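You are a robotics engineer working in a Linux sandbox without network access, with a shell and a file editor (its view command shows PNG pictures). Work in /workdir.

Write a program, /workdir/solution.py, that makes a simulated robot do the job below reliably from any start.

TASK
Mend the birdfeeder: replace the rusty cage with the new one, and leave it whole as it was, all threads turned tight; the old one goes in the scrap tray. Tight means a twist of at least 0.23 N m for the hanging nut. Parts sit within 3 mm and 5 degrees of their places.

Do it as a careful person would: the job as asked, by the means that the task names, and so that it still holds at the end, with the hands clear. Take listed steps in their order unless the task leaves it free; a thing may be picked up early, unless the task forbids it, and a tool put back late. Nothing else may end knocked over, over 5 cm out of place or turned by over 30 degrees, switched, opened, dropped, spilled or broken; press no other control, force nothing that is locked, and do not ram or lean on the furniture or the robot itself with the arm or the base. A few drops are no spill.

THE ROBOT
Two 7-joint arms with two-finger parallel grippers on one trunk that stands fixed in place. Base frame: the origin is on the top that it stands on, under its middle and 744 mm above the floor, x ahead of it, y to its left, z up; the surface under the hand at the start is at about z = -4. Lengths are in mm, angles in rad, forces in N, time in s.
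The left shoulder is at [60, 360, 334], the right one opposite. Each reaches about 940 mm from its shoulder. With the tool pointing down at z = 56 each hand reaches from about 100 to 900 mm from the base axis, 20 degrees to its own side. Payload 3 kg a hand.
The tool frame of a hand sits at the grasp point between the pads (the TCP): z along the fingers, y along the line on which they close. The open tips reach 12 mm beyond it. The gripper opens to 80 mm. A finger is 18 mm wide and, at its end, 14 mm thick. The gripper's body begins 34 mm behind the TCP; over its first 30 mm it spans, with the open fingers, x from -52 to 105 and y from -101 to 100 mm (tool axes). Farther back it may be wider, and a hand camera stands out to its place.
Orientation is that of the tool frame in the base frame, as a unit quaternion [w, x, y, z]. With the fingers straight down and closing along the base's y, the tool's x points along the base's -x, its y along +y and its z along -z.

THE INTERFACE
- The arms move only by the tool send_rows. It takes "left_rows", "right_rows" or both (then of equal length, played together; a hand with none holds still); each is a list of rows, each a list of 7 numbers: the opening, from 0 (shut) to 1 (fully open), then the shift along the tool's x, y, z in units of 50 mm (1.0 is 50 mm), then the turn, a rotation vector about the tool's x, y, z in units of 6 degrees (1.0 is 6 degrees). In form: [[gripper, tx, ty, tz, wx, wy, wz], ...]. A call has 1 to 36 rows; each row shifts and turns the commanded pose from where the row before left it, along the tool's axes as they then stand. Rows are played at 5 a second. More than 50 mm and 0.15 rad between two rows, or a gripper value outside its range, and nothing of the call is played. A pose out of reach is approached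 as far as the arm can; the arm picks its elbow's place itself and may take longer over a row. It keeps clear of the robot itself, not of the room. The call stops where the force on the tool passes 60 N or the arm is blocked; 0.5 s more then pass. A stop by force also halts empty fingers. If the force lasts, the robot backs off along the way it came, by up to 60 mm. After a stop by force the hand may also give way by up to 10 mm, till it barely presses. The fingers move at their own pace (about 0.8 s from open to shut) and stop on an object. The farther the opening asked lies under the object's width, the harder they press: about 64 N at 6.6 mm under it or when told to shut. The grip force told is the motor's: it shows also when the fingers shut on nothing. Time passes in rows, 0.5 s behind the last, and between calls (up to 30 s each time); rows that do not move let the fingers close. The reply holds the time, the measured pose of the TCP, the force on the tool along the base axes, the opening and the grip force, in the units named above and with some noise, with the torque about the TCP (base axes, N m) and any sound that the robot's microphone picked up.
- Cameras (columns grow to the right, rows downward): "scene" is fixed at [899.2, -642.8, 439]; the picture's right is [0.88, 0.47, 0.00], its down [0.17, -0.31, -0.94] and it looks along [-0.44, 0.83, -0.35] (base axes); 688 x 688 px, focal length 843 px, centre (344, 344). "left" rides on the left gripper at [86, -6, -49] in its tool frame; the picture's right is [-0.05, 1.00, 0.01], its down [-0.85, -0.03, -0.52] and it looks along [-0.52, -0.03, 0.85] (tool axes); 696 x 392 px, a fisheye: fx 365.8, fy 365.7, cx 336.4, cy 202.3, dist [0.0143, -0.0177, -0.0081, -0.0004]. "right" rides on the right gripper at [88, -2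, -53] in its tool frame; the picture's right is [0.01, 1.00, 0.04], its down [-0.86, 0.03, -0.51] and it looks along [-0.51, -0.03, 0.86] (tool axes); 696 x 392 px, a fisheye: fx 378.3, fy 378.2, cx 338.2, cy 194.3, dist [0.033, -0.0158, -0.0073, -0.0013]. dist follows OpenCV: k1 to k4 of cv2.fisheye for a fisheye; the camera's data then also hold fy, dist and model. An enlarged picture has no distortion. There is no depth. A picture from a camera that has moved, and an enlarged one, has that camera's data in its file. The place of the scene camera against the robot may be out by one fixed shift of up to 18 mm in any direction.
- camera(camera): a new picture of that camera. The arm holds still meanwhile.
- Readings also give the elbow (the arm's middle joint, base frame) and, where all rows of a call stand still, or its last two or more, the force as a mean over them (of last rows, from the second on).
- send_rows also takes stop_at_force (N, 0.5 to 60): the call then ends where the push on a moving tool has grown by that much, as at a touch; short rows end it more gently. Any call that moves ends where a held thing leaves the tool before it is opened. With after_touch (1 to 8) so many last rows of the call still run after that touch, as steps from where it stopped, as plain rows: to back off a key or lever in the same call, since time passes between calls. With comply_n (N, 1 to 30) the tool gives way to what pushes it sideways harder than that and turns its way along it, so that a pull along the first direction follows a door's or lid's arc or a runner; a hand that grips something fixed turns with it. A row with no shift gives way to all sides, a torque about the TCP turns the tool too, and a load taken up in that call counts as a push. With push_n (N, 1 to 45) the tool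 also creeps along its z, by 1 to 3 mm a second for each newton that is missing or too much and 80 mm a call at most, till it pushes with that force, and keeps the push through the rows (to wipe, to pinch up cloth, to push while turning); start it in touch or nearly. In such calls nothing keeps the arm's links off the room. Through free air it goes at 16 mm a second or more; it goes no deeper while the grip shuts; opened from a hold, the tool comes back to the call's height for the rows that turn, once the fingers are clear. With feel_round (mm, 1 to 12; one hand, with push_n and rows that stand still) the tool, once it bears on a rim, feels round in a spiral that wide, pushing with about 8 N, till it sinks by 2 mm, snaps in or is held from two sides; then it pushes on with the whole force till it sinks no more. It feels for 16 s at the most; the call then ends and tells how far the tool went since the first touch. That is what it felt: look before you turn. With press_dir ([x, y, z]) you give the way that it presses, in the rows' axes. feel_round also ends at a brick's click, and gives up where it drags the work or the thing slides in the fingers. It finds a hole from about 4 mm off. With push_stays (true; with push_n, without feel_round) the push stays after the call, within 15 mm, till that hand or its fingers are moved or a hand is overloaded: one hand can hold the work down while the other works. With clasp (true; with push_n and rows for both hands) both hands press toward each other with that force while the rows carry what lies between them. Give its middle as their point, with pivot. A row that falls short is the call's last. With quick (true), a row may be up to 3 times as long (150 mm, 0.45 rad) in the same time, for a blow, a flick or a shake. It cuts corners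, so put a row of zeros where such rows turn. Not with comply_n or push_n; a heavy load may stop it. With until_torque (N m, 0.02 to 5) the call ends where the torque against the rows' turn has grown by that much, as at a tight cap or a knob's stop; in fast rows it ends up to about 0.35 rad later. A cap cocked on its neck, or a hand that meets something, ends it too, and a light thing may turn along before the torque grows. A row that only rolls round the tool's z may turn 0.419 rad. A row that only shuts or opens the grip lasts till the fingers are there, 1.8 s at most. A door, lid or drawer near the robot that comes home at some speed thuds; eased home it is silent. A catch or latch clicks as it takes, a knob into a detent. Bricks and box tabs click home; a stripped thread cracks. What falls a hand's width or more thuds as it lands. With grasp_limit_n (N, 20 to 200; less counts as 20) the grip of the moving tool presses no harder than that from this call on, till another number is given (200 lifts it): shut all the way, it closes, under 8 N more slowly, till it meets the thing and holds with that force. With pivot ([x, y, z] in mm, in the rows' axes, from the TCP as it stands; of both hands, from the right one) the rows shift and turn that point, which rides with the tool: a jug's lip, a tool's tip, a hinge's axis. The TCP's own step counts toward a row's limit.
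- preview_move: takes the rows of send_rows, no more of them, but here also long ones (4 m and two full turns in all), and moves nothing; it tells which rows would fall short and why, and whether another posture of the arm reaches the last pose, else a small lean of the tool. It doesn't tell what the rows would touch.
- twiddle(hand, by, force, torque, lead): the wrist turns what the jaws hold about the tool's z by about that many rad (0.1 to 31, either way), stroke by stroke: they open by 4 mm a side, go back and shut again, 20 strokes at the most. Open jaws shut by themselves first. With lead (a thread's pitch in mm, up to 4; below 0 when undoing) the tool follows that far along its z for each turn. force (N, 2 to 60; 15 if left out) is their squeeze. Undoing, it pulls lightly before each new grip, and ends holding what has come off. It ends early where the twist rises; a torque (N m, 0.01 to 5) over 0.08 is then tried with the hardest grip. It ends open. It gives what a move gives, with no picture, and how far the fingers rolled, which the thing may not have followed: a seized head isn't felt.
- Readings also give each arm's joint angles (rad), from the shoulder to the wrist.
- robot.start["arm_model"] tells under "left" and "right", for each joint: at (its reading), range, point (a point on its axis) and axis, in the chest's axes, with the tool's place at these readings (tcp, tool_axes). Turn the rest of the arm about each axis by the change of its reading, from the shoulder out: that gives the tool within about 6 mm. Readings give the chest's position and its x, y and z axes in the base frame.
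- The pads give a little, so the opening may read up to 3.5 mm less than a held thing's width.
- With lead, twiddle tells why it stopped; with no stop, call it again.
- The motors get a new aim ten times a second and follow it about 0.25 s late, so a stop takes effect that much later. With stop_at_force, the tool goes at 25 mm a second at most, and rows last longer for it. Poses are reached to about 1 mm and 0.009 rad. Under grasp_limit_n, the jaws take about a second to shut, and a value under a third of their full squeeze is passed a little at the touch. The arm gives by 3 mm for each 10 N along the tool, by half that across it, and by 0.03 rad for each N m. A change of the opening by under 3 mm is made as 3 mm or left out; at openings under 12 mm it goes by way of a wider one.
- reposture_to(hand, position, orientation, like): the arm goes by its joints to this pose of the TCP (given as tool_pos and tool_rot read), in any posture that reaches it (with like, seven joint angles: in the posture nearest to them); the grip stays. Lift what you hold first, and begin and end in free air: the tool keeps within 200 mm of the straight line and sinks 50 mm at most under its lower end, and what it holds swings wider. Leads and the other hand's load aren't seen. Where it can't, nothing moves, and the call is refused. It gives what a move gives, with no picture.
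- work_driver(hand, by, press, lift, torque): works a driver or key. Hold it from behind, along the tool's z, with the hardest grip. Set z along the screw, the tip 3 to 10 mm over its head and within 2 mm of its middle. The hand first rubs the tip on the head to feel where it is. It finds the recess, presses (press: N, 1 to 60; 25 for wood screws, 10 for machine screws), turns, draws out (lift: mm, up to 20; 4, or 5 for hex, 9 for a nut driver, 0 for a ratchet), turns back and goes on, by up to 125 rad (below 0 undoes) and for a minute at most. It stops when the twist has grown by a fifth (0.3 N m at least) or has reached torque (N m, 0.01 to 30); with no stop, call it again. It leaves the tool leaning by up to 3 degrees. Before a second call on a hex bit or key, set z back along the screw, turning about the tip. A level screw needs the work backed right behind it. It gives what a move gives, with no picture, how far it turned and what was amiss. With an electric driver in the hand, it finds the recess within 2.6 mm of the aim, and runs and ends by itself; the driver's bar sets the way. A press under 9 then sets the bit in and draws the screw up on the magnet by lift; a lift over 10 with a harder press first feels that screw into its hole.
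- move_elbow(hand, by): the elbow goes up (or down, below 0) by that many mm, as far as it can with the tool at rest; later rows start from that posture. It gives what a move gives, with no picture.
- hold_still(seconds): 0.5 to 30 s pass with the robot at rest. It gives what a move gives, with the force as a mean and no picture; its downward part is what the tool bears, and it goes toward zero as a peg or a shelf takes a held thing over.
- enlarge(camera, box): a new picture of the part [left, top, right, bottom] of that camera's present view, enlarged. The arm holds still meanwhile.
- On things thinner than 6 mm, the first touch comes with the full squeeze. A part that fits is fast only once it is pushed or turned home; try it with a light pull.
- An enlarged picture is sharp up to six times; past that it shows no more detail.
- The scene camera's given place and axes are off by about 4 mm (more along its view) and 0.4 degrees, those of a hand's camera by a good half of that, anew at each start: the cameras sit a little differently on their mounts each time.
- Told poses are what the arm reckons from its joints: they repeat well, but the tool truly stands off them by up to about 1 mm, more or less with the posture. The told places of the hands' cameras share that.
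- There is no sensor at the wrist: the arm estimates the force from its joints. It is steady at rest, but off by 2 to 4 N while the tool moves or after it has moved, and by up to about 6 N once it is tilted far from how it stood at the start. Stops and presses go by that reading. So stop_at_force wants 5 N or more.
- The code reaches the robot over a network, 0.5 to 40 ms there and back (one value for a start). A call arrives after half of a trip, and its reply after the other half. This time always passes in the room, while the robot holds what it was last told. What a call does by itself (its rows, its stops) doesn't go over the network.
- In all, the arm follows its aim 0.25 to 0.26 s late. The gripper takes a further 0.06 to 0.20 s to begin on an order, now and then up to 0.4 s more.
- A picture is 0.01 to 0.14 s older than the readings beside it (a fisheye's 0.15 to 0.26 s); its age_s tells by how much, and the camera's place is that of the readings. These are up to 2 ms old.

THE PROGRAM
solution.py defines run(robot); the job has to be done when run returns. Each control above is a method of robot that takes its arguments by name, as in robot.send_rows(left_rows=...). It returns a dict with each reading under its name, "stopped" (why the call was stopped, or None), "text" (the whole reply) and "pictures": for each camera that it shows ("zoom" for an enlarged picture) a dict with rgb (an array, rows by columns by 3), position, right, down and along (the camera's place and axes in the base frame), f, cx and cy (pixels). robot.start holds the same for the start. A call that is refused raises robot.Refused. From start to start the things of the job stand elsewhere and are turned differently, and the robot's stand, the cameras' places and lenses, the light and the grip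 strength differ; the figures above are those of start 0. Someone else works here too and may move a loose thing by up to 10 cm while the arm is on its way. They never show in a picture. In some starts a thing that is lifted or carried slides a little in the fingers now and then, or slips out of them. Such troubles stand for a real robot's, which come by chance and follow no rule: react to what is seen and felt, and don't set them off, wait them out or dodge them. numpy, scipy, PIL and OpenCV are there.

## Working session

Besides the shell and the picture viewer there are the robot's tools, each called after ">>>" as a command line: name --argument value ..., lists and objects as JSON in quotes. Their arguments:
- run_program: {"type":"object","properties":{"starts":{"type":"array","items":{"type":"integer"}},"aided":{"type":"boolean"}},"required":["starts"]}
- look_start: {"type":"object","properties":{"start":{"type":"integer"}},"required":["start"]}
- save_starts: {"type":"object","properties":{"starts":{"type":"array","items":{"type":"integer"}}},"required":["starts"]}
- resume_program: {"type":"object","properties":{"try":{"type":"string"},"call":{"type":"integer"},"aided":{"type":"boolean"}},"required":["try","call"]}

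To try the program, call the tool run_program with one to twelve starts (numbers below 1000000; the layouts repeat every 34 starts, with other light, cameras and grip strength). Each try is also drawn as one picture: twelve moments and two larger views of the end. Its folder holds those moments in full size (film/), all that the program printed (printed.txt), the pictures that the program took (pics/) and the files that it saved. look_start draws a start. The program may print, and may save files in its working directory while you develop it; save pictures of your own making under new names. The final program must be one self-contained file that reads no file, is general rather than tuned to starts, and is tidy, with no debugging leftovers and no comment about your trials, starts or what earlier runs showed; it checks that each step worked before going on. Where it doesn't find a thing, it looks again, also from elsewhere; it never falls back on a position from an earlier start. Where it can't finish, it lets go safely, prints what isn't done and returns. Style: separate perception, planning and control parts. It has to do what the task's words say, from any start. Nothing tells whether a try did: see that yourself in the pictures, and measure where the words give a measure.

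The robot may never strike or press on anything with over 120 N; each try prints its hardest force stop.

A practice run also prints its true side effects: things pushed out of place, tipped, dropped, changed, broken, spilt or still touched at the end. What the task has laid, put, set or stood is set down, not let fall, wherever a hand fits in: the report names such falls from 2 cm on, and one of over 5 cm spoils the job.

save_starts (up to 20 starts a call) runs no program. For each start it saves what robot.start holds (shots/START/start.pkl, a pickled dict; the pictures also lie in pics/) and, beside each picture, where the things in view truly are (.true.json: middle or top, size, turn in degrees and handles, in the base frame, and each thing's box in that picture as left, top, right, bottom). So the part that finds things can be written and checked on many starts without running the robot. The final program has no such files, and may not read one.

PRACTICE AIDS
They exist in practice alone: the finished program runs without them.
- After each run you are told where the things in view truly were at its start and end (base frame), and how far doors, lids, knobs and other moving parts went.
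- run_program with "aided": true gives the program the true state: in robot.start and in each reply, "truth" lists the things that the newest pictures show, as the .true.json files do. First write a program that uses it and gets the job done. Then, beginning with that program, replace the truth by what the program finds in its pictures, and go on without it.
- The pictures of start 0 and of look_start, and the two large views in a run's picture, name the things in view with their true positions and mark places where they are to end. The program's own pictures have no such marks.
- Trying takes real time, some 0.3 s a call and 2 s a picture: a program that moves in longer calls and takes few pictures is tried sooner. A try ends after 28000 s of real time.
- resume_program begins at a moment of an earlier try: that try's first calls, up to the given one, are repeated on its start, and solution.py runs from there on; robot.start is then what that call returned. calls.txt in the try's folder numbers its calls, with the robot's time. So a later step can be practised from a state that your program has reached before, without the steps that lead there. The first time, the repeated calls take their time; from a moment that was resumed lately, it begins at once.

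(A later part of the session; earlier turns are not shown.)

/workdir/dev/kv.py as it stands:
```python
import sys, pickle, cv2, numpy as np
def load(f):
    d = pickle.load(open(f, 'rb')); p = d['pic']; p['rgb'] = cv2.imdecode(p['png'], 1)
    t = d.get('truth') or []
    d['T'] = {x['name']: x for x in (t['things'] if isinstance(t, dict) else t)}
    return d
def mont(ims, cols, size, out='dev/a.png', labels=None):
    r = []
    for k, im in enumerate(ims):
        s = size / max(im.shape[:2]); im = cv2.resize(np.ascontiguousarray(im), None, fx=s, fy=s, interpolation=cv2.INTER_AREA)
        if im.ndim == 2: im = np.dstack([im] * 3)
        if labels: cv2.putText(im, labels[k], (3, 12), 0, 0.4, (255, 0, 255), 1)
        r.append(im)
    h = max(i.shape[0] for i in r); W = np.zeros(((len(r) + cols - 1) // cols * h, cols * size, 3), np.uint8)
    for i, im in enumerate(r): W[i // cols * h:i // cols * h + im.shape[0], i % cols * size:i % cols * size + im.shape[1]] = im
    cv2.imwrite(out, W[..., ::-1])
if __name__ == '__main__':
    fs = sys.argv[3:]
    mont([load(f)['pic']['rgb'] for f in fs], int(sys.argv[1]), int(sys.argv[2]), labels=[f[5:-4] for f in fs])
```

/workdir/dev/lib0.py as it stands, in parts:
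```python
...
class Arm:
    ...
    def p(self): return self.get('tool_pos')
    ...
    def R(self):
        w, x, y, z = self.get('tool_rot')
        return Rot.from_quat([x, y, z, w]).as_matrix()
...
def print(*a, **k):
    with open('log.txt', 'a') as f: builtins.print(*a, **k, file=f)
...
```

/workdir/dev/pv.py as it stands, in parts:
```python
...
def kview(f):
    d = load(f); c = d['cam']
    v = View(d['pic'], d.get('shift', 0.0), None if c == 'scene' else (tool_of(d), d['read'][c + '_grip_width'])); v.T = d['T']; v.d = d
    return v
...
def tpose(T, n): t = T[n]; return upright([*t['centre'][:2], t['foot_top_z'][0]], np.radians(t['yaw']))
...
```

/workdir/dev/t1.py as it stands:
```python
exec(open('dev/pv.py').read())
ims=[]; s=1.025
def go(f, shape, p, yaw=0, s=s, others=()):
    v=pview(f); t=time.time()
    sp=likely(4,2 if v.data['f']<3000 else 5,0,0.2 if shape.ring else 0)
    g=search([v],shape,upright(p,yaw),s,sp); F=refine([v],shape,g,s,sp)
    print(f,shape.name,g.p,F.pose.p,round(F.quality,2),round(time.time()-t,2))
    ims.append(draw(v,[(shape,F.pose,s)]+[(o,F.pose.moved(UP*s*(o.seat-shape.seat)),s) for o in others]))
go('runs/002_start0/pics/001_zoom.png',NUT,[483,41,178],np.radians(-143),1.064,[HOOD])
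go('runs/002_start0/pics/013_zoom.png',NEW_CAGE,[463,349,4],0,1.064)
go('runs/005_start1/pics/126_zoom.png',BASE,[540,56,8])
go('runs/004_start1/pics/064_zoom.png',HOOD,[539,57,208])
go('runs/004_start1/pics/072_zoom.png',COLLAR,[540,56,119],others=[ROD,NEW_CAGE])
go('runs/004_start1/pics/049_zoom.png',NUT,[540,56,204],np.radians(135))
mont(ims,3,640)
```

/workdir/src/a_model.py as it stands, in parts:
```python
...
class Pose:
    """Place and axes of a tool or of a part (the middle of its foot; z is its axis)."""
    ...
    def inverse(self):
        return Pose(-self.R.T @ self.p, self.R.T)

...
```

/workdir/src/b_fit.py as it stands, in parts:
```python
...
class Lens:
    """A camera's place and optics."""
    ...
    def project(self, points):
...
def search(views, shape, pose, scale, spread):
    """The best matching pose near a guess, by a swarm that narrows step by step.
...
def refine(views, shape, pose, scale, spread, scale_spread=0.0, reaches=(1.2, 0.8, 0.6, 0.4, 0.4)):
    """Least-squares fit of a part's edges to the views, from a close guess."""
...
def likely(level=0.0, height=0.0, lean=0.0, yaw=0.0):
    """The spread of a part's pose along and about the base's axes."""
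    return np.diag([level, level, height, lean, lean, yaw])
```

View /workdir/dev/a.png

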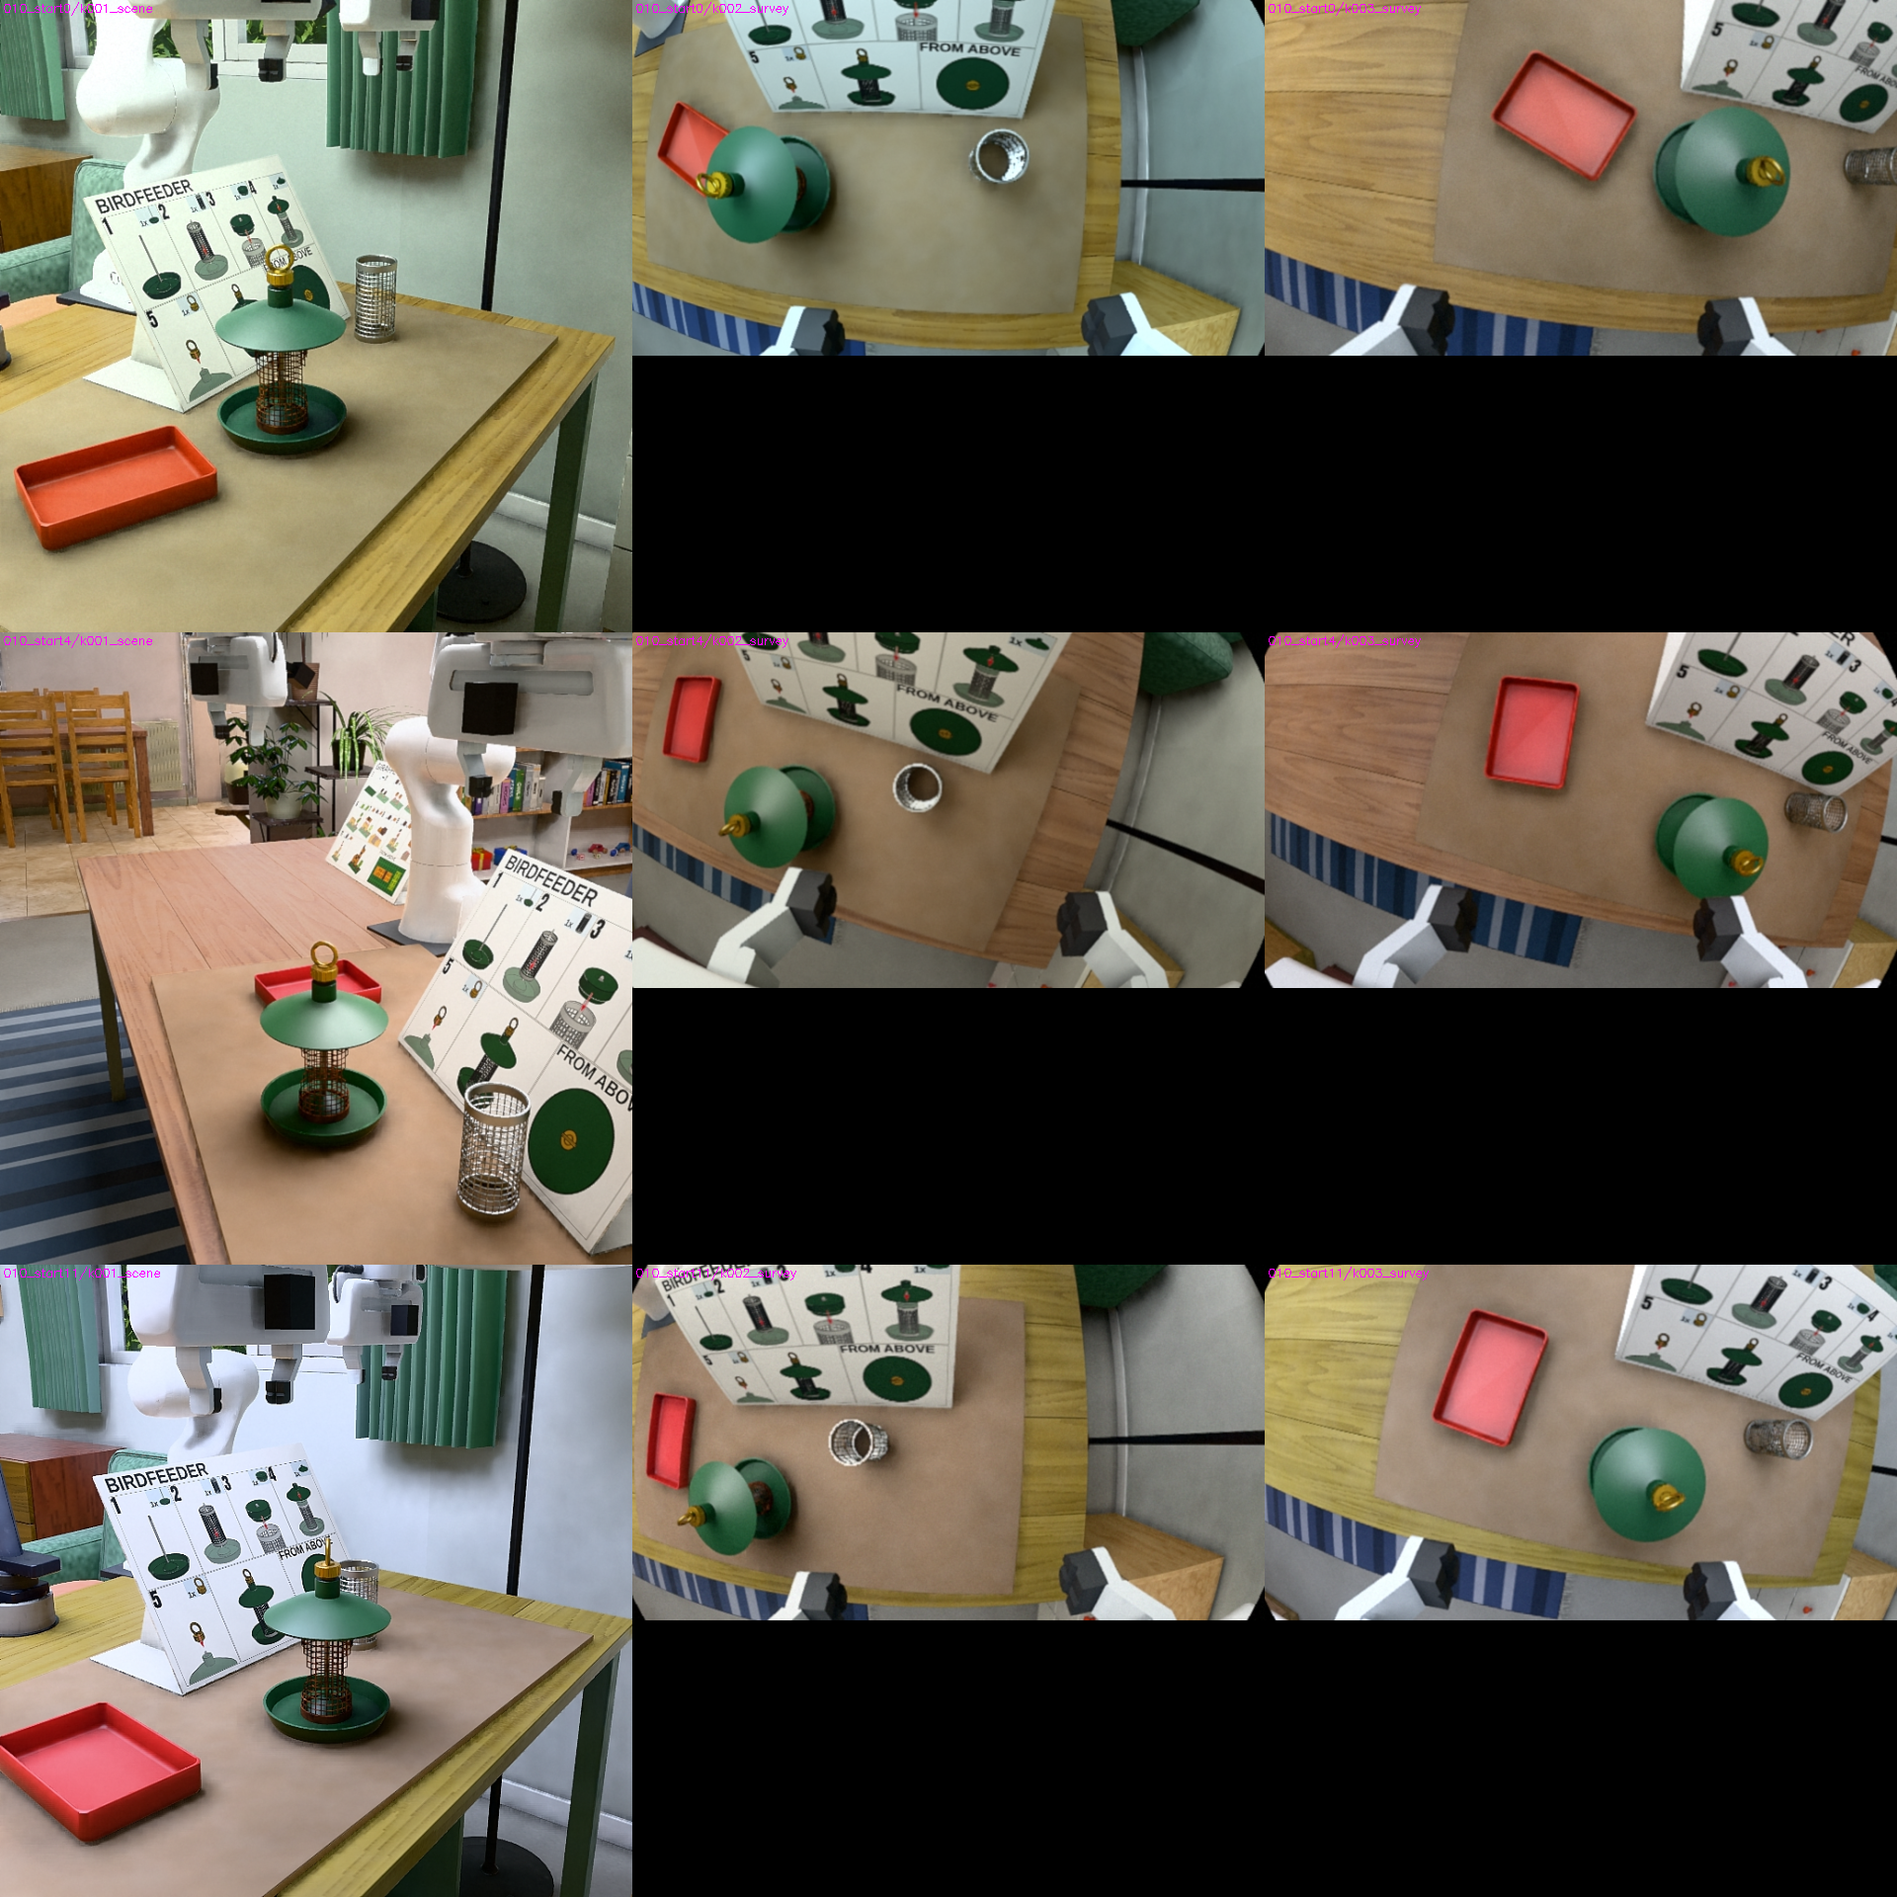

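```bash
cd /workdir && python3 dev/kv.py 5 380 runs/010_start{0,4,13}/k00{4,5,6,7,9}*.pkl; cat dev/e3.py dev/e4.py | head -150
```

```text
def run(robot):
    rig = Rig(robot); L, A = Arm(rig, 'left'), Arm(rig, 'right')
    rig.scene = robot.start['pictures']['scene']
    T = rig.truth(robot.start)
    N = T['hanging nut']; c = np.array(N['centre'])
    top = N['foot_top_z'][1]; zb = T['feeder base']['foot_top_z'][0]; H = T['green hood']
    az = np.radians((N['yaw'] - 110) % 180 + 110)
    L.go([480, 420, 400])
    A.go([c[0], c[1], top + 60], frame(az)); A.show('above')
    A.jaws(0.6)
    A.go([c[0], c[1], top - 29], frame(az), step=15); A.show('down')
    for i in range(16):
        d = 6 if i == 0 else 2
        rows = [row(0), row(0), row(0, (0,0,d)), row(0)] + [row(0, (0,0,-0.5/8 * (i < 14)), -np.pi/8)]*8 + [row(0, (0,0,-d)), row(0), row(0.55)] + [row(0.55, a=np.pi/8)]*8
        r = A.send(rows); A.show(f'stroke {i}')
        if i % 4 == 3: tr(rig)
    A.jaws(0); A.show('shut')
    A.go(A.p + [0,0,4], step=2); A.show('lift'); tr(rig)
    A.go(A.p + [0,0,20], step=4); A.show('lift'); T = tr(rig)
    zoom_at(rig, 'scene', c, 50)
    zoom_at(rig, 'right', A.p - [0,0,30], 30)
    hang = A.p[2] - T['hanging nut']['foot_top_z'][0]
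    A.go([530, -230, A.p[2]], frame(np.pi)); A.go([530, -230, zb + hang + 8]); A.show()
    r = A.go([530, -230, zb + hang - 6], step=1, stop_at_force=5); A.show('set'); extra(r)
    A.jaws(0.6); A.go(A.p + [0,0,220]); tr(rig)
    T = tr(rig); H = T['green hood']; c = np.array(H['centre'])
    A.go([c[0], c[1], 240]); A.go([c[0], c[1], H['foot_top_z'][1] - 5], step=15); A.jaws(0); A.show('hood')
    A.go(A.p + [0,0,80], step=8); A.show('lift'); T = tr(rig, None)
    print(T.keys(), [T[k] for k in T if 'cap' in k or 'lid' in k])
    zoom_at(rig, 'scene', c + [0,0,30], 80)
    hang = A.p[2] - T['green hood']['foot_top_z'][0]
    A.go([580, -105, A.p[2]]); A.go([580, -105, zb + hang + 8], step=25); A.show()
    r = A.go([580, -105, zb + hang - 6], step=1, stop_at_force=5); A.show('set'); extra(r)
    A.jaws(1); A.go(A.p + [0,0,200]); T = tr(rig, None)
    print(T)
    zoom_at(rig, 'scene', c, 50)
    A.go([c[0], c[1], 220])
    zoom_at(rig, 'right', c, 50)

def run(robot):
    rig = Rig(robot); rig.call('hold_still', seconds=0.5); L, A = Arm(rig, 'left'), Arm(rig, 'right')
    rig.scene = rig.call('camera', camera='scene')['pictures']['scene']
    T = rig.truth()
    zs = []
    for i in range(12):
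        A.send([row(1, (0,0,-0.2))]); zs.append(A.p[2])
    print(np.array(zs))
    zb = T['feeder base']['foot_top_z'][0]; C = T['green collar']; c = np.array(C['centre'])
    R = frame(np.radians(125), np.radians(45))
    names = ('feeder base', 'green collar', 'rusty cage', 'new cage')
    g = np.array([c[0], c[1], C['foot_top_z'][1] + 0]) - 3 * R[:, 2]
    A.go(g + [0,0,70], R); A.show()
    zoom_at(rig, 'right', c, 60)
    A.go(g, step=10); A.show()
    zoom_at(rig, 'scene', c + [0,0,30], 70)
    A.jaws(0); A.show('collar')
    zoom_at(rig, 'right', c, 40)
    A.go(A.p + [0,0,12], step=2); A.show(); tr(rig, names)
    A.go(A.p + [0,0,62], step=8); A.show(); T = tr(rig, names)
    zoom_at(rig, 'right', A.p, 40)
    zoom_at(rig, 'scene', A.p, 50)
    hang = A.p[2] - T['green collar']['foot_top_z'][0]
    A.go([400, -290, A.p[2]]); A.go([400, -290, zb + hang + 8], step=25); A.show()
    r = A.go([400, -290, zb + hang - 6], step=1, stop_at_force=5); A.show('set')
    zoom_at(rig, 'scene', A.p, 50)
    A.jaws(1); A.go(A.p + [0,0,180]); T = tr(rig, names)
    C = T['rusty cage']; c = np.array(C['centre'])
    g = np.array([c[0], c[1], C['foot_top_z'][1] - 8]) - 3 * R[:, 2]
    A.go(g + [0,0,90], R); A.show()
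    zoom_at(rig, 'right', g, 60)
    A.go(g, step=10); A.show()
    A.jaws(0); A.show('cage')
    zoom_at(rig, 'scene', g + [0,0,30], 70)
    A.go(A.p + [0,0,12], step=2); A.show(); tr(rig, names)
    A.go(A.p + [0,0,175], step=15); A.show(); T = tr(rig, names)
    zoom_at(rig, 'scene', [c[0], c[1], 20], 80)
    zoom_at(rig, 'right', A.p - [0,0,50], 60)
    hang = A.p[2] - T['rusty cage']['foot_top_z'][0]
    t = np.array(T['feeder scrap']['top'])
    A.go([t[0], t[1], A.p[2]]); A.go(t + [0,0,hang + 8], step=25); A.show()
    r = A.go(t + [0,0,hang - 6], step=1, stop_at_force=5); A.show('set')
    A.jaws(1); A.go(A.p + [0,0,150]); T = tr(rig, names)
    C = T['new cage']; n = np.array(C['centre'])
    RL = frame(np.radians(220), np.radians(45))
    g = np.array([n[0], n[1], C['foot_top_z'][1] - 8]) - 3 * RL[:, 2]
    L.go([c[0], c[1], 230], RL); L.show()
    zoom_at(rig, 'left', [c[0], c[1], 20], 80)
    L.go(g + [0,0,90], RL); L.show()
    L.go(g, step=10); L.show(); L.jaws(0); L.show('new')
    L.go(L.p + [0,0,195], step=15); T = tr(rig, names)
    d = np.array(T['feeder base']['centre']) - T['new cage']['centre']; d[2] = 0
    L.go(L.p + d); T = tr(rig, names)
    L.go(L.p - [0,0,165], step=10); L.show()
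    L.go(L.p - [0,0,35], step=1, stop_at_force=6); L.show('seat'); T = tr(rig, names)
    L.jaws(1); L.go(L.p + [0,0,120], step=20); L.go([520, 330, 300]); T = tr(rig, names)
    zoom_at(rig, 'scene', [c[0], c[1], 70], 90)
```

View /workdir/dev/a.png

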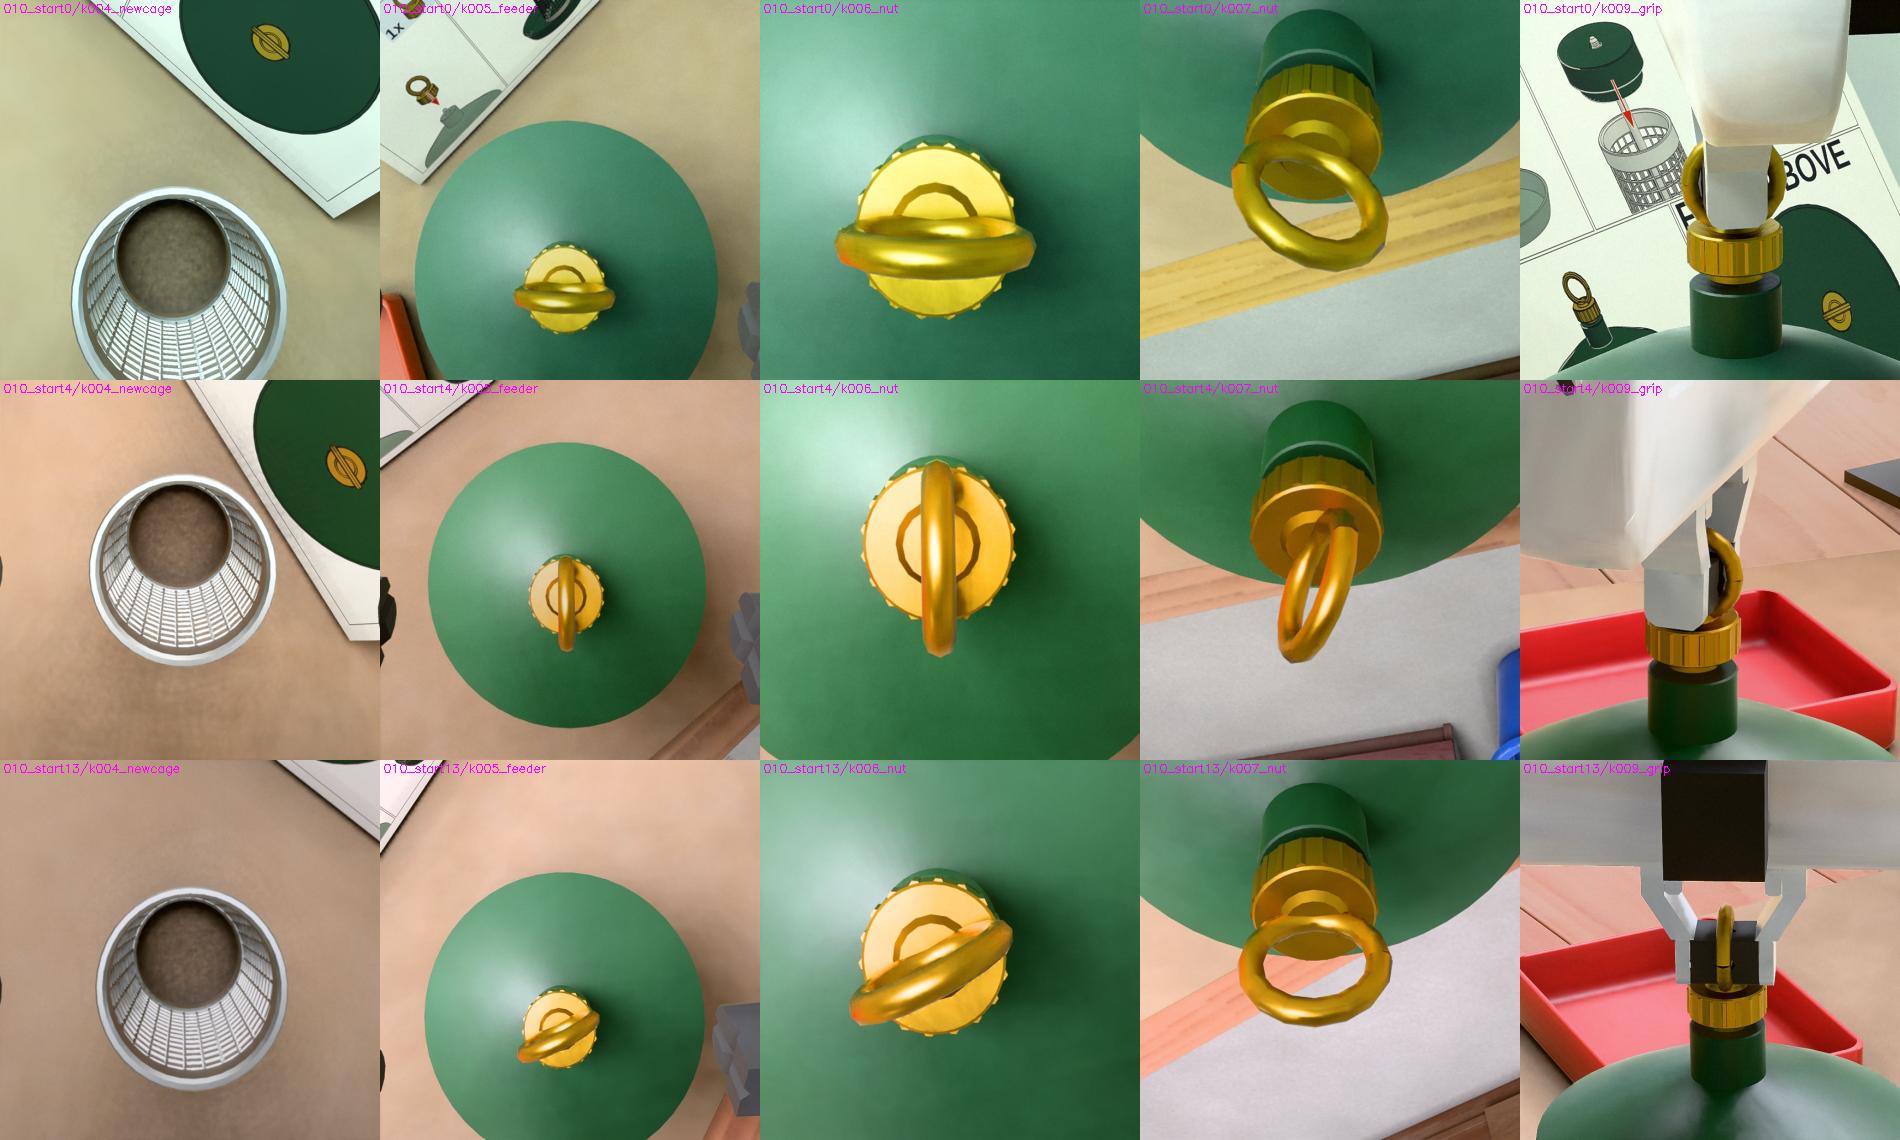

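```bash
cd /workdir && for d in runs/011_*; do echo $d; cat $d/log.txt | cut -c1-150; done; cat runs/010_start4/log.txt | cut -c1-220 | tail -8; cat runs/010_start4/printed.txt | head -30; tail -5 runs/010_start4/calls.txt | cut -c1-300
```

```text
runs/011_start11
[-0.1, 0.05, 0.25, 0.0, 0.1, 0.08, 0.17, 0.13] 0.08 base 121.0 rel 33.0 4.6
[0.12, 0.16, 0.16, 0.12, 0.09, 0.23, 0.06, 0.32] 0.16 base 121.0 rel 1.0 4.6
[0.7, 0.73, 0.81, 1.11, 1.05, 1.07, 1.32, 1.5] 1.04 base 111.0 rel 0.0 10.3
[1.28, 1.47, 1.38, 1.41, 1.3, 1.28, 1.42, 1.31] 1.36 base 80.0 rel 0.0 10.8
[1.25, 1.08, 1.35, 1.38, 1.32, 1.38, 1.14, 1.25] 1.27 base 48.0 rel 0.0 11.0
[1.33, 1.49, 1.3, 1.35, 1.37, 1.41, 1.34, 1.45] 1.38 base 17.0 rel 0.0 11.2
runs/011_start13
[0.01, -0.04, -0.05, -0.09, -0.03, -0.03, -0.05, -0.07] -0.04 base 57.0 rel 32.0 4.4
[-0.1, 0.19, 0.17, 0.1, 0.21, 0.14, 0.47, 0.31] 0.19 base 57.0 rel 2.0 4.4
[0.72, 0.83, 0.9, 0.79, 0.77, 0.86, 0.9, 0.9] 0.83 base 39.0 rel 0.0 7.8
[0.88, 0.79, 0.77, 0.81, 0.87, 0.88, 0.89, 0.93] 0.85 base 8.0 rel 0.0 8.2
[0.85, 0.77, 0.81, 0.79, 0.62, 1.01, 0.81, 0.88] 0.82 base -24.0 rel 0.0 8.5
[0.8, 0.74, 0.88, 0.88, 0.89, 0.81, 0.98, 0.81] 0.85 base -55.0 rel 0.0 8.8
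runs/011_start14
[-0.05, -0.06, 0.0, -0.01, 0.11, -0.01, -0.05, 0.03] -0.0 base 55.0 rel 33.0 4.2
[0.0, -0.01, 0.04, 0.07, 0.14, 0.08, 0.19, 0.12] 0.08 base 54.0 rel 2.0 4.2
[0.74, 0.89, 1.1, 1.12, 1.04, 0.94, 1.02, 0.96] 0.98 base 34.0 rel 0.0 6.4
[0.98, 0.99, 1.01, 0.92, 0.97, 0.93, 1.04, 0.96] 0.98 base 3.0 rel 0.0 6.6
[1.01, 0.98, 0.85, 0.96, 1.03, 0.92, 0.92, 0.84] 0.94 base -29.0 rel 0.0 6.8
[0.97, 0.93, 1.01, 1.09, 0.84, 1.0, 0.92, 1.04] 0.98 base -60.0 rel 0.0 7.0
runs/011_start2
[-0.02, -0.02, 0.0, 0.05, 0.14, 0.08, 0.09, 0.09] 0.05 base 81.0 rel 32.0 4.6
[0.08, 0.06, 0.13, 0.19, 0.11, 0.15, 0.27, 0.3] 0.16 base 81.0 rel 1.0 4.4
[0.86, 0.86, 0.95, 0.83, 0.79, 0.74, 0.78, 0.64] 0.81 base 52.0 rel 0.0 4.4
[0.69, 0.72, 0.76, 0.75, 0.76, 0.77, 0.75, 0.72] 0.74 base 20.0 rel -1.0 4.4
[0.76, 0.72, 0.71, 0.8, 0.83, 0.8, 0.74, 0.84] 0.78 base -13.0 rel 0.0 4.4
[0.8, 0.74, 0.76, 0.72, 0.82, 0.93, 0.96, 0.81] 0.82 base -44.0 rel -1.0 4.4
[-0.02, -0.07, -0.04, -0.04, -0.05, 0.01, -0.07, -0.03, -0.24, -0.14]
               t=32.6 p=[572.   47.6 196.1] az=-151.4 z=[  0.94   0.48 -57.29] F=[-1.9 -2.3 38.8] T=[-0.1  -0.06 -0.14] w=4.6 gf=34.2 stop=None
turned base [572.0, 48.0, 89.0] 62.0 rel 147.0 [167.0, 212.0] 1.012
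[0.04, 0.0, -0.03, 0.01, -0.06, -0.07, -0.07, 0.04, -0.1, -0.07]
               t=41.8 p=[572.1  47.4 195.8] az=128.4 z=[  1.12   0.22 -57.29] F=[-2.2 -2.2 38.4] T=[-0.18  0.   -0.07] w=4.6 gf=34.1 stop=None
turned base [572.0, 48.0, 89.0] 62.0 rel 66.0 [167.0, 211.0] 1.012
unload         t=44.0 p=[572.3  47.6 196. ] az=128.4 z=[  0.16  -0.2  -57.3 ] F=[-1.6 -1.2  1.7] T=[-0.08 -0.16 -0.18] w=4.6 gf=33.7 stop=None
open           t=45.3 p=[571.9  47.4 194.9] az=128.4 z=[  0.16  -0.2  -57.3 ] F=[-0.8 -0.4 -0.6] T=[ 0.1  -0.15  0.  ] w=44.5 gf=0.1 stop=None
44 41.8 s send_rows
45 41.8 s camera
46 44.0 s send_rows
47 45.3 s send_rows
48 46.2 s send_rows
```

```bash
cd /workdir && cat > dev/t2.py <<'E'
exec(open('dev/pv.py').read())
import pickle
# camera mounts over all saved starts
for k in range(20):
    st=pickle.load(open(f'shots/{k}/start.pkl','rb')); out=[]
    for c in ('left','right'):
        w,x,y,z=st[c+'_tool_rot']; T=Pose(np.array(st[c+'_tool_pos']),Rotation.from_quat([x,y,z,w]).as_matrix())
        L=Lens(st['pictures'][c]); m=T.inverse()@L.pose
        out.append(f"{m.p.round(0)} pitch {np.degrees(np.arctan2(-m.R[0,2],m.R[2,2])):.0f} side {np.degrees(m.R[1,2]):.0f} f {L.data['f']:.0f} tcp {L.project(T.p).round(0)}")
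    print(k,*out, np.round(st['pictures']['scene']['position']))
print({k:v for k,v in st['pictures']['left'].items() if k!='rgb'}, st.keys())
E
python3 dev/t2.py
```

```text
0 [ 85.  -5. -49.] pitch 31 side -2 f 366 tcp [373. 384.] [ 88.  -2. -52.] pitch 31 side -2 f 378 tcp [353. 383.] [ 899. -643.  439.]
1 [ 90.  -3. -50.] pitch 30 side 1 f 339 tcp [357. 375.] [ 92.   1. -49.] pitch 34 side -1 f 392 tcp [343. 392.] [941. 689. 549.]
2 [ 90.  -1. -51.] pitch 37 side 0 f 342 tcp [335. 336.] [ 87.   5. -54.] pitch 33 side 2 f 342 tcp [324. 347.] [1052.  591.  471.]
3 [ 82.   0. -50.] pitch 34 side -4 f 383 tcp [365. 356.] [ 88.  -1. -49.] pitch 34 side 3 f 369 tcp [354. 367.] [1557.  524.  386.]
4 [ 82.  -6. -51.] pitch 38 side -1 f 353 tcp [354. 319.] [ 88.  -4. -52.] pitch 37 side -2 f 343 tcp [361. 339.] [956. 644. 470.]
5 [ 89.   0. -53.] pitch 38 side -1 f 381 tcp [340. 326.] [ 93.  -5. -54.] pitch 31 side 4 f 337 tcp [339. 372.] [1047.  628.  467.]
6 [ 88.   0. -54.] pitch 30 side 1 f 351 tcp [330. 370.] [ 84.  -4. -49.] pitch 36 side 2 f 387 tcp [350. 359.] [ 937. -717.  390.]
7 [ 90.  -2. -48.] pitch 34 side 2 f 358 tcp [349. 375.] [ 87.   0. -51.] pitch 30 side 4 f 346 tcp [315. 369.] [803. 822. 520.]
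8 [ 91.   2. -52.] pitch 32 side 3 f 352 tcp [325. 359.] [ 87.  -2. -52.] pitch 33 side 3 f 340 tcp [349. 348.] [804. 716. 518.]
9 [ 94.  -2. -54.] pitch 35 side 2 f 360 tcp [352. 350.] [ 89.  -6. -55.] pitch 30 side 2 f 369 tcp [384. 386.] [1120.  572.  339.]
10 [ 91.  -4. -54.] pitch 35 side -1 f 368 tcp [374. 351.] [ 86.   3. -51.] pitch 35 side -1 f 355 tcp [348. 344.] [ 846. -780.  440.]
11 [ 93.   3. -53.] pitch 31 side 0 f 345 tcp [348. 377.] [ 91.  -6. -50.] pitch 34 side 3 f 351 tcp [341. 367.] [ 969. -737.  421.]
12 [ 84.  -5. -50.] pitch 35 side -1 f 351 tcp [362. 357.] [ 91.  -2. -50.] pitch 36 side 0 f 358 tcp [380. 345.] [1013.  723.  451.]
13 [ 84.  -2. -52.] pitch 33 side -1 f 354 tcp [340. 344.] [ 94.   4. -52.] pitch 33 side -1 f 372 tcp [335. 376.] [901. 711. 543.]
14 [ 91.  -3. -52.] pitch 37 side 1 f 360 tcp [341. 341.] [ 86.  -1. -48.] pitch 37 side 2 f 345 tcp [359. 342.] [1231.  420.  377.]
15 [ 84.  -4. -54.] pitch 33 side -4 f 377 tcp [357. 356.] [ 87.  -2. -54.] pitch 34 side 3 f 368 tcp [310. 361.] [ 896. -747.  471.]
16 [ 84.   4. -52.] pitch 31 side -4 f 373 tcp [361. 370.] [ 86.  -5. -49.] pitch 36 side 0 f 357 tcp [385. 347.] [1218.  568.  350.]
17 [ 90.   4. -49.] pitch 35 side -2 f 341 tcp [355. 352.] [ 91.  -0. -54.] pitch 33 side 3 f 344 tcp [313. 352.] [1142. 1026.  620.]
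18 [ 93.   4. -52.] pitch 29 side 3 f 363 tcp [287. 382.] [ 86.   4. -53.] pitch 37 side 2 f 333 tcp [315. 321.] [ 761. -747.  340.]
19 [ 87.   5. -49.] pitch 38 side 4 f 356 tcp [288. 348.] [ 84.   2. -49.] pitch 36 side 2 f 369 tcp [356. 343.] [1204.  942.  467.]
{'position': array([563.7, 250.1, 450.8]), 'right': array([-0.07,  1.  ,  0.03]), 'down': array([0.79, 0.04, 0.61]), 'along': array([ 0.61,  0.07, -0.79]), 'f': 355.6, 'cx': 334.6, 'cy': 207.1, 'fy': 355.5, 'dist': array([ 0.02, -0.02, -0.01, -0.  ]), 'model': 'fisheye', 'age_s': 0.199} dict_keys(['stopped', 'text', 'time', 'left_tool_pos', 'left_tool_rot', 'left_wrist_force', 'left_wrist_torque', 'left_grip_width', 'left_grip_force', 'left_joint angles', 'left_elbow', 'right_tool_pos', 'right_tool_rot', 'right_wrist_force', 'right_wrist_torque', 'right_grip_width', 'right_grip_force', 'right_joint angles', 'right_elbow', 'chest position', 'chest axes', 'pictures', 'arm_model'])
```

```bash
cd /workdir && cat > dev/t3.py <<'E'
exec(open('dev/pv.py').read())
from scipy.optimize import least_squares
NUT=replace(NUT,ring=(12.6,28.5,2.3))
HOOD=replace(HOOD,rims=((67.3,1),(13,44.5),(13,25)))
for k in (0,2,4,8,10,11,13,14):
    V=[kview(f) for f in sorted(glob.glob(f'runs/010_start{k}/k00[4-8]*'))]
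    T=V[0].T|V[1].T|kview(f'runs/010_start{k}/k001_scene.pkl').T; s=T['feeder base']['size'][2]/171
    out=[]
    for v,n,sh in zip(V,['new cage','green hood']+['hanging nut']*3,[NEW_CAGE,HOOD,NUT,NUT,NUT]):
        t=tpose(T,n); sp=likely(4,4,0,0.1 if sh.ring else 0)
        F=refine([v],sh,search([v],sh,t,s,sp),s,sp)
        out.append(f"{((F.pose.p-t.p)@v.hand[0].R).round(1)} q{F.quality:.2f}"+(f" y{np.degrees(F.pose.yaw-t.yaw):.1f}" if sh.ring else ''))
    print(k,round(s,3),*out)
print(T)
E
python3 dev/t3.py
```

```text
0 1.064 [-3.5 -1.8 -0.4] q0.73 [ 10.3  -1.6 -10. ] q0.74 [-1.1 -2.2  1.1] q0.94 y-0.8 [ 0.7 -3.3  1.4] q0.95 y-0.6 [ 1.  -3.8  1.1] q0.97 y-0.3
2 0.947 [-2.8  1.5 -1.1] q0.77 [  5.9  -0.  -10.4] q0.80 [-6.1 -0.1  0.7] q0.94 y-0.0 [-5.5 -1.2  0.9] q0.95 y1.0 [-6.8 -0.5  0.7] q0.95 y0.4
4 1.012 [-5.5 -1.   1.4] q0.85 [ 11.6  -0.6 -10.2] q0.89 [ 0.4 -2.   1.3] q0.99 y-0.0 [ 0.5 -2.5  1.4] q0.98 y0.5 [ 0.2 -3.1  1.3] q0.98 y-0.2
8 1.064 [-4.1 -2.8 -1.2] q0.77 [12.4  1.1 -9.2] q0.80 [-0.7  1.5  3.7] q0.94 y1.2 [0.6 1.8 2.5] q0.96 y0.4 [0.6 0.1 3.4] q0.96 y-0.2
10 1.0 [-5.5 -0.2 -1.2] q0.89 [ 2.   0.7 -4.3] q0.62 [-1.1 -0.1 -1.7] q0.98 y0.3 [ 0.6 -0.9 -1.7] q0.99 y-0.1 [ 1.5  0.5 -1.6] q1.00 y-0.0
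11 1.012 [-0.   0.7 -0.4] q0.77 [10.9  0.3 -9.2] q0.82 [ 1.  -0.3  0.5] q0.97 y-0.2 [ 1.5 -0.5 -0.9] q0.91 y0.1 [ 0.8 -0.7 -0.4] q0.95 y-0.5
13 1.0 [-3.9  0.8  2.5] q0.65 [-6.8  3.1  7.3] q0.43 [-1.1 -2.9  2.6] q0.96 y-0.4 [-3.5 -3.4  4.2] q0.98 y-0.6 [ 0.6 -3.   3.4] q0.97 y0.0
14 0.912 [-6.2 -0.9  3.7] q0.90 [-2.   2.1 -0.4] q0.64 [-0.7  1.7 -2.9] q0.99 y-0.7 [-1.6 -0.6 -3.7] q0.96 y-0.5 [-0.2 -0.6 -3.1] q0.92 y-0.7
{'feeder base': {'name': 'feeder base', 'centre': [482.0, 106.0, 80.0], 'size': [128.0, 128.0, 156.0], 'yaw': 55.0, 'tilt': 0, 'foot_top_z': [2.0, 158.0]}, 'new cage': {'name': 'new cage', 'centre': [514.0, 299.0, 53.0], 'size': [52.0, 50.0, 102.0], 'yaw': -3.0, 'tilt': 0, 'foot_top_z': [2.0, 104.0]}, 'green hood': {'name': 'green hood', 'centre': [482.0, 106.0, 129.0], 'size': [124.0, 124.0, 41.0], 'yaw': 55.0, 'tilt': 0, 'foot_top_z': [108.0, 149.0]}, 'hanging nut': {'name': 'hanging nut', 'centre': [482.0, 106.0, 169.0], 'size': [29.0, 24.0, 40.0], 'yaw': 55.0, 'tilt': 0, 'foot_top_z': [149.0, 190.0]}, 'rusty cage': {'name': 'rusty cage', 'centre': [482.0, 106.0, 58.0], 'size': [52.0, 50.0, 102.0], 'yaw': 55.0, 'tilt': 0, 'foot_top_z': [7.0, 108.0]}, 'feeder scrap': {'name': 'feeder scrap', 'top': [394.0, -162.0, 6.0], 'size': [170.0, 115.0], 'yaw': 169.0}, 'bird feeder leaflet': {'name': 'bird feeder leaflet', 'centre': [305.0, 222.0, 131.0], 'size': [408.0, 187.0, 258.0], 'yaw': 75.0, 'tilt': 0, 'foot_top_z': [2.0, 260.0]}, 'cork project board': {'name': 'cork project board', 'centre': [423.0, 73.0, -2.0], 'size': [827.0, 512.0, 9.0], 'yaw': 75.0, 'tilt': 0, 'foot_top_z': [-7.0, 2.0]}, 'scrap tray': {'name': 'scrap tray', 'centre': [394.0, -162.0, 17.0], 'size': [176.0, 121.0, 29.0], 'yaw': 169.0, 'tilt': 0, 'foot_top_z': [2.0, 31.0]}}
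```

```bash
cd /workdir && ls runs/004_start1/pics runs/005_start1/pics runs/002_start0/pics | grep png | tr '\n' ' '; python3 dev/t1.py
```

```text
000_left.png 000_right.png 000_scene.png 001_zoom.png 004_right.png 005_zoom.png 009_left.png 010_zoom.png 011_zoom.png 012_zoom.png 013_zoom.png 014_zoom.png 016_zoom.png 000_left.png 000_right.png 000_scene.png 014_scene.png 023_scene.png 032_scene.png 041_scene.png 044_scene.png 046_scene.png 047_zoom.png 048_right.png 049_zoom.png 056_scene.png 057_scene.png 063_scene.png 064_zoom.png 071_scene.png 072_zoom.png 074_right.png 075_zoom.png 077_scene.png 078_scene.png 093_right.png 094_zoom.png 096_zoom.png 099_right.png 100_zoom.png 102_scene.png 104_scene.png 105_right.png 106_zoom.png 107_zoom.png 111_zoom.png 115_scene.png 117_right.png 118_zoom.png 121_zoom.png 123_scene.png 125_scene.png 126_zoom.png 127_right.png 128_zoom.png 135_scene.png 137_left.png 138_zoom.png 144_scene.png 146_scene.png 150_scene.png 154_scene.png 155_zoom.png runs/002_start0/pics/001_zoom.png hanging nut [488.31  46.82 173.68] [487.47  48.17 173.01] 0.72 0.15
runs/002_start0/pics/013_zoom.png new cage [473.2  341.73   5.17] [474.89 337.64   6.64] 0.8 0.21
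runs/005_start1/pics/126_zoom.png feeder base [532.11  50.86   3.6 ] [528.68  46.69   0.03] 0.79 0.17
runs/004_start1/pics/064_zoom.png hood [533.33  57.23 206.22] [533.05  56.68 205.99] 0.56 0.16
runs/004_start1/pics/072_zoom.png collar [532.08  52.62 116.74] [531.25  51.32 115.91] 0.76 0.14
runs/004_start1/pics/049_zoom.png hanging nut [540.11  56.58 205.53] [539.88  56.73 205.64] 0.99 0.1
```

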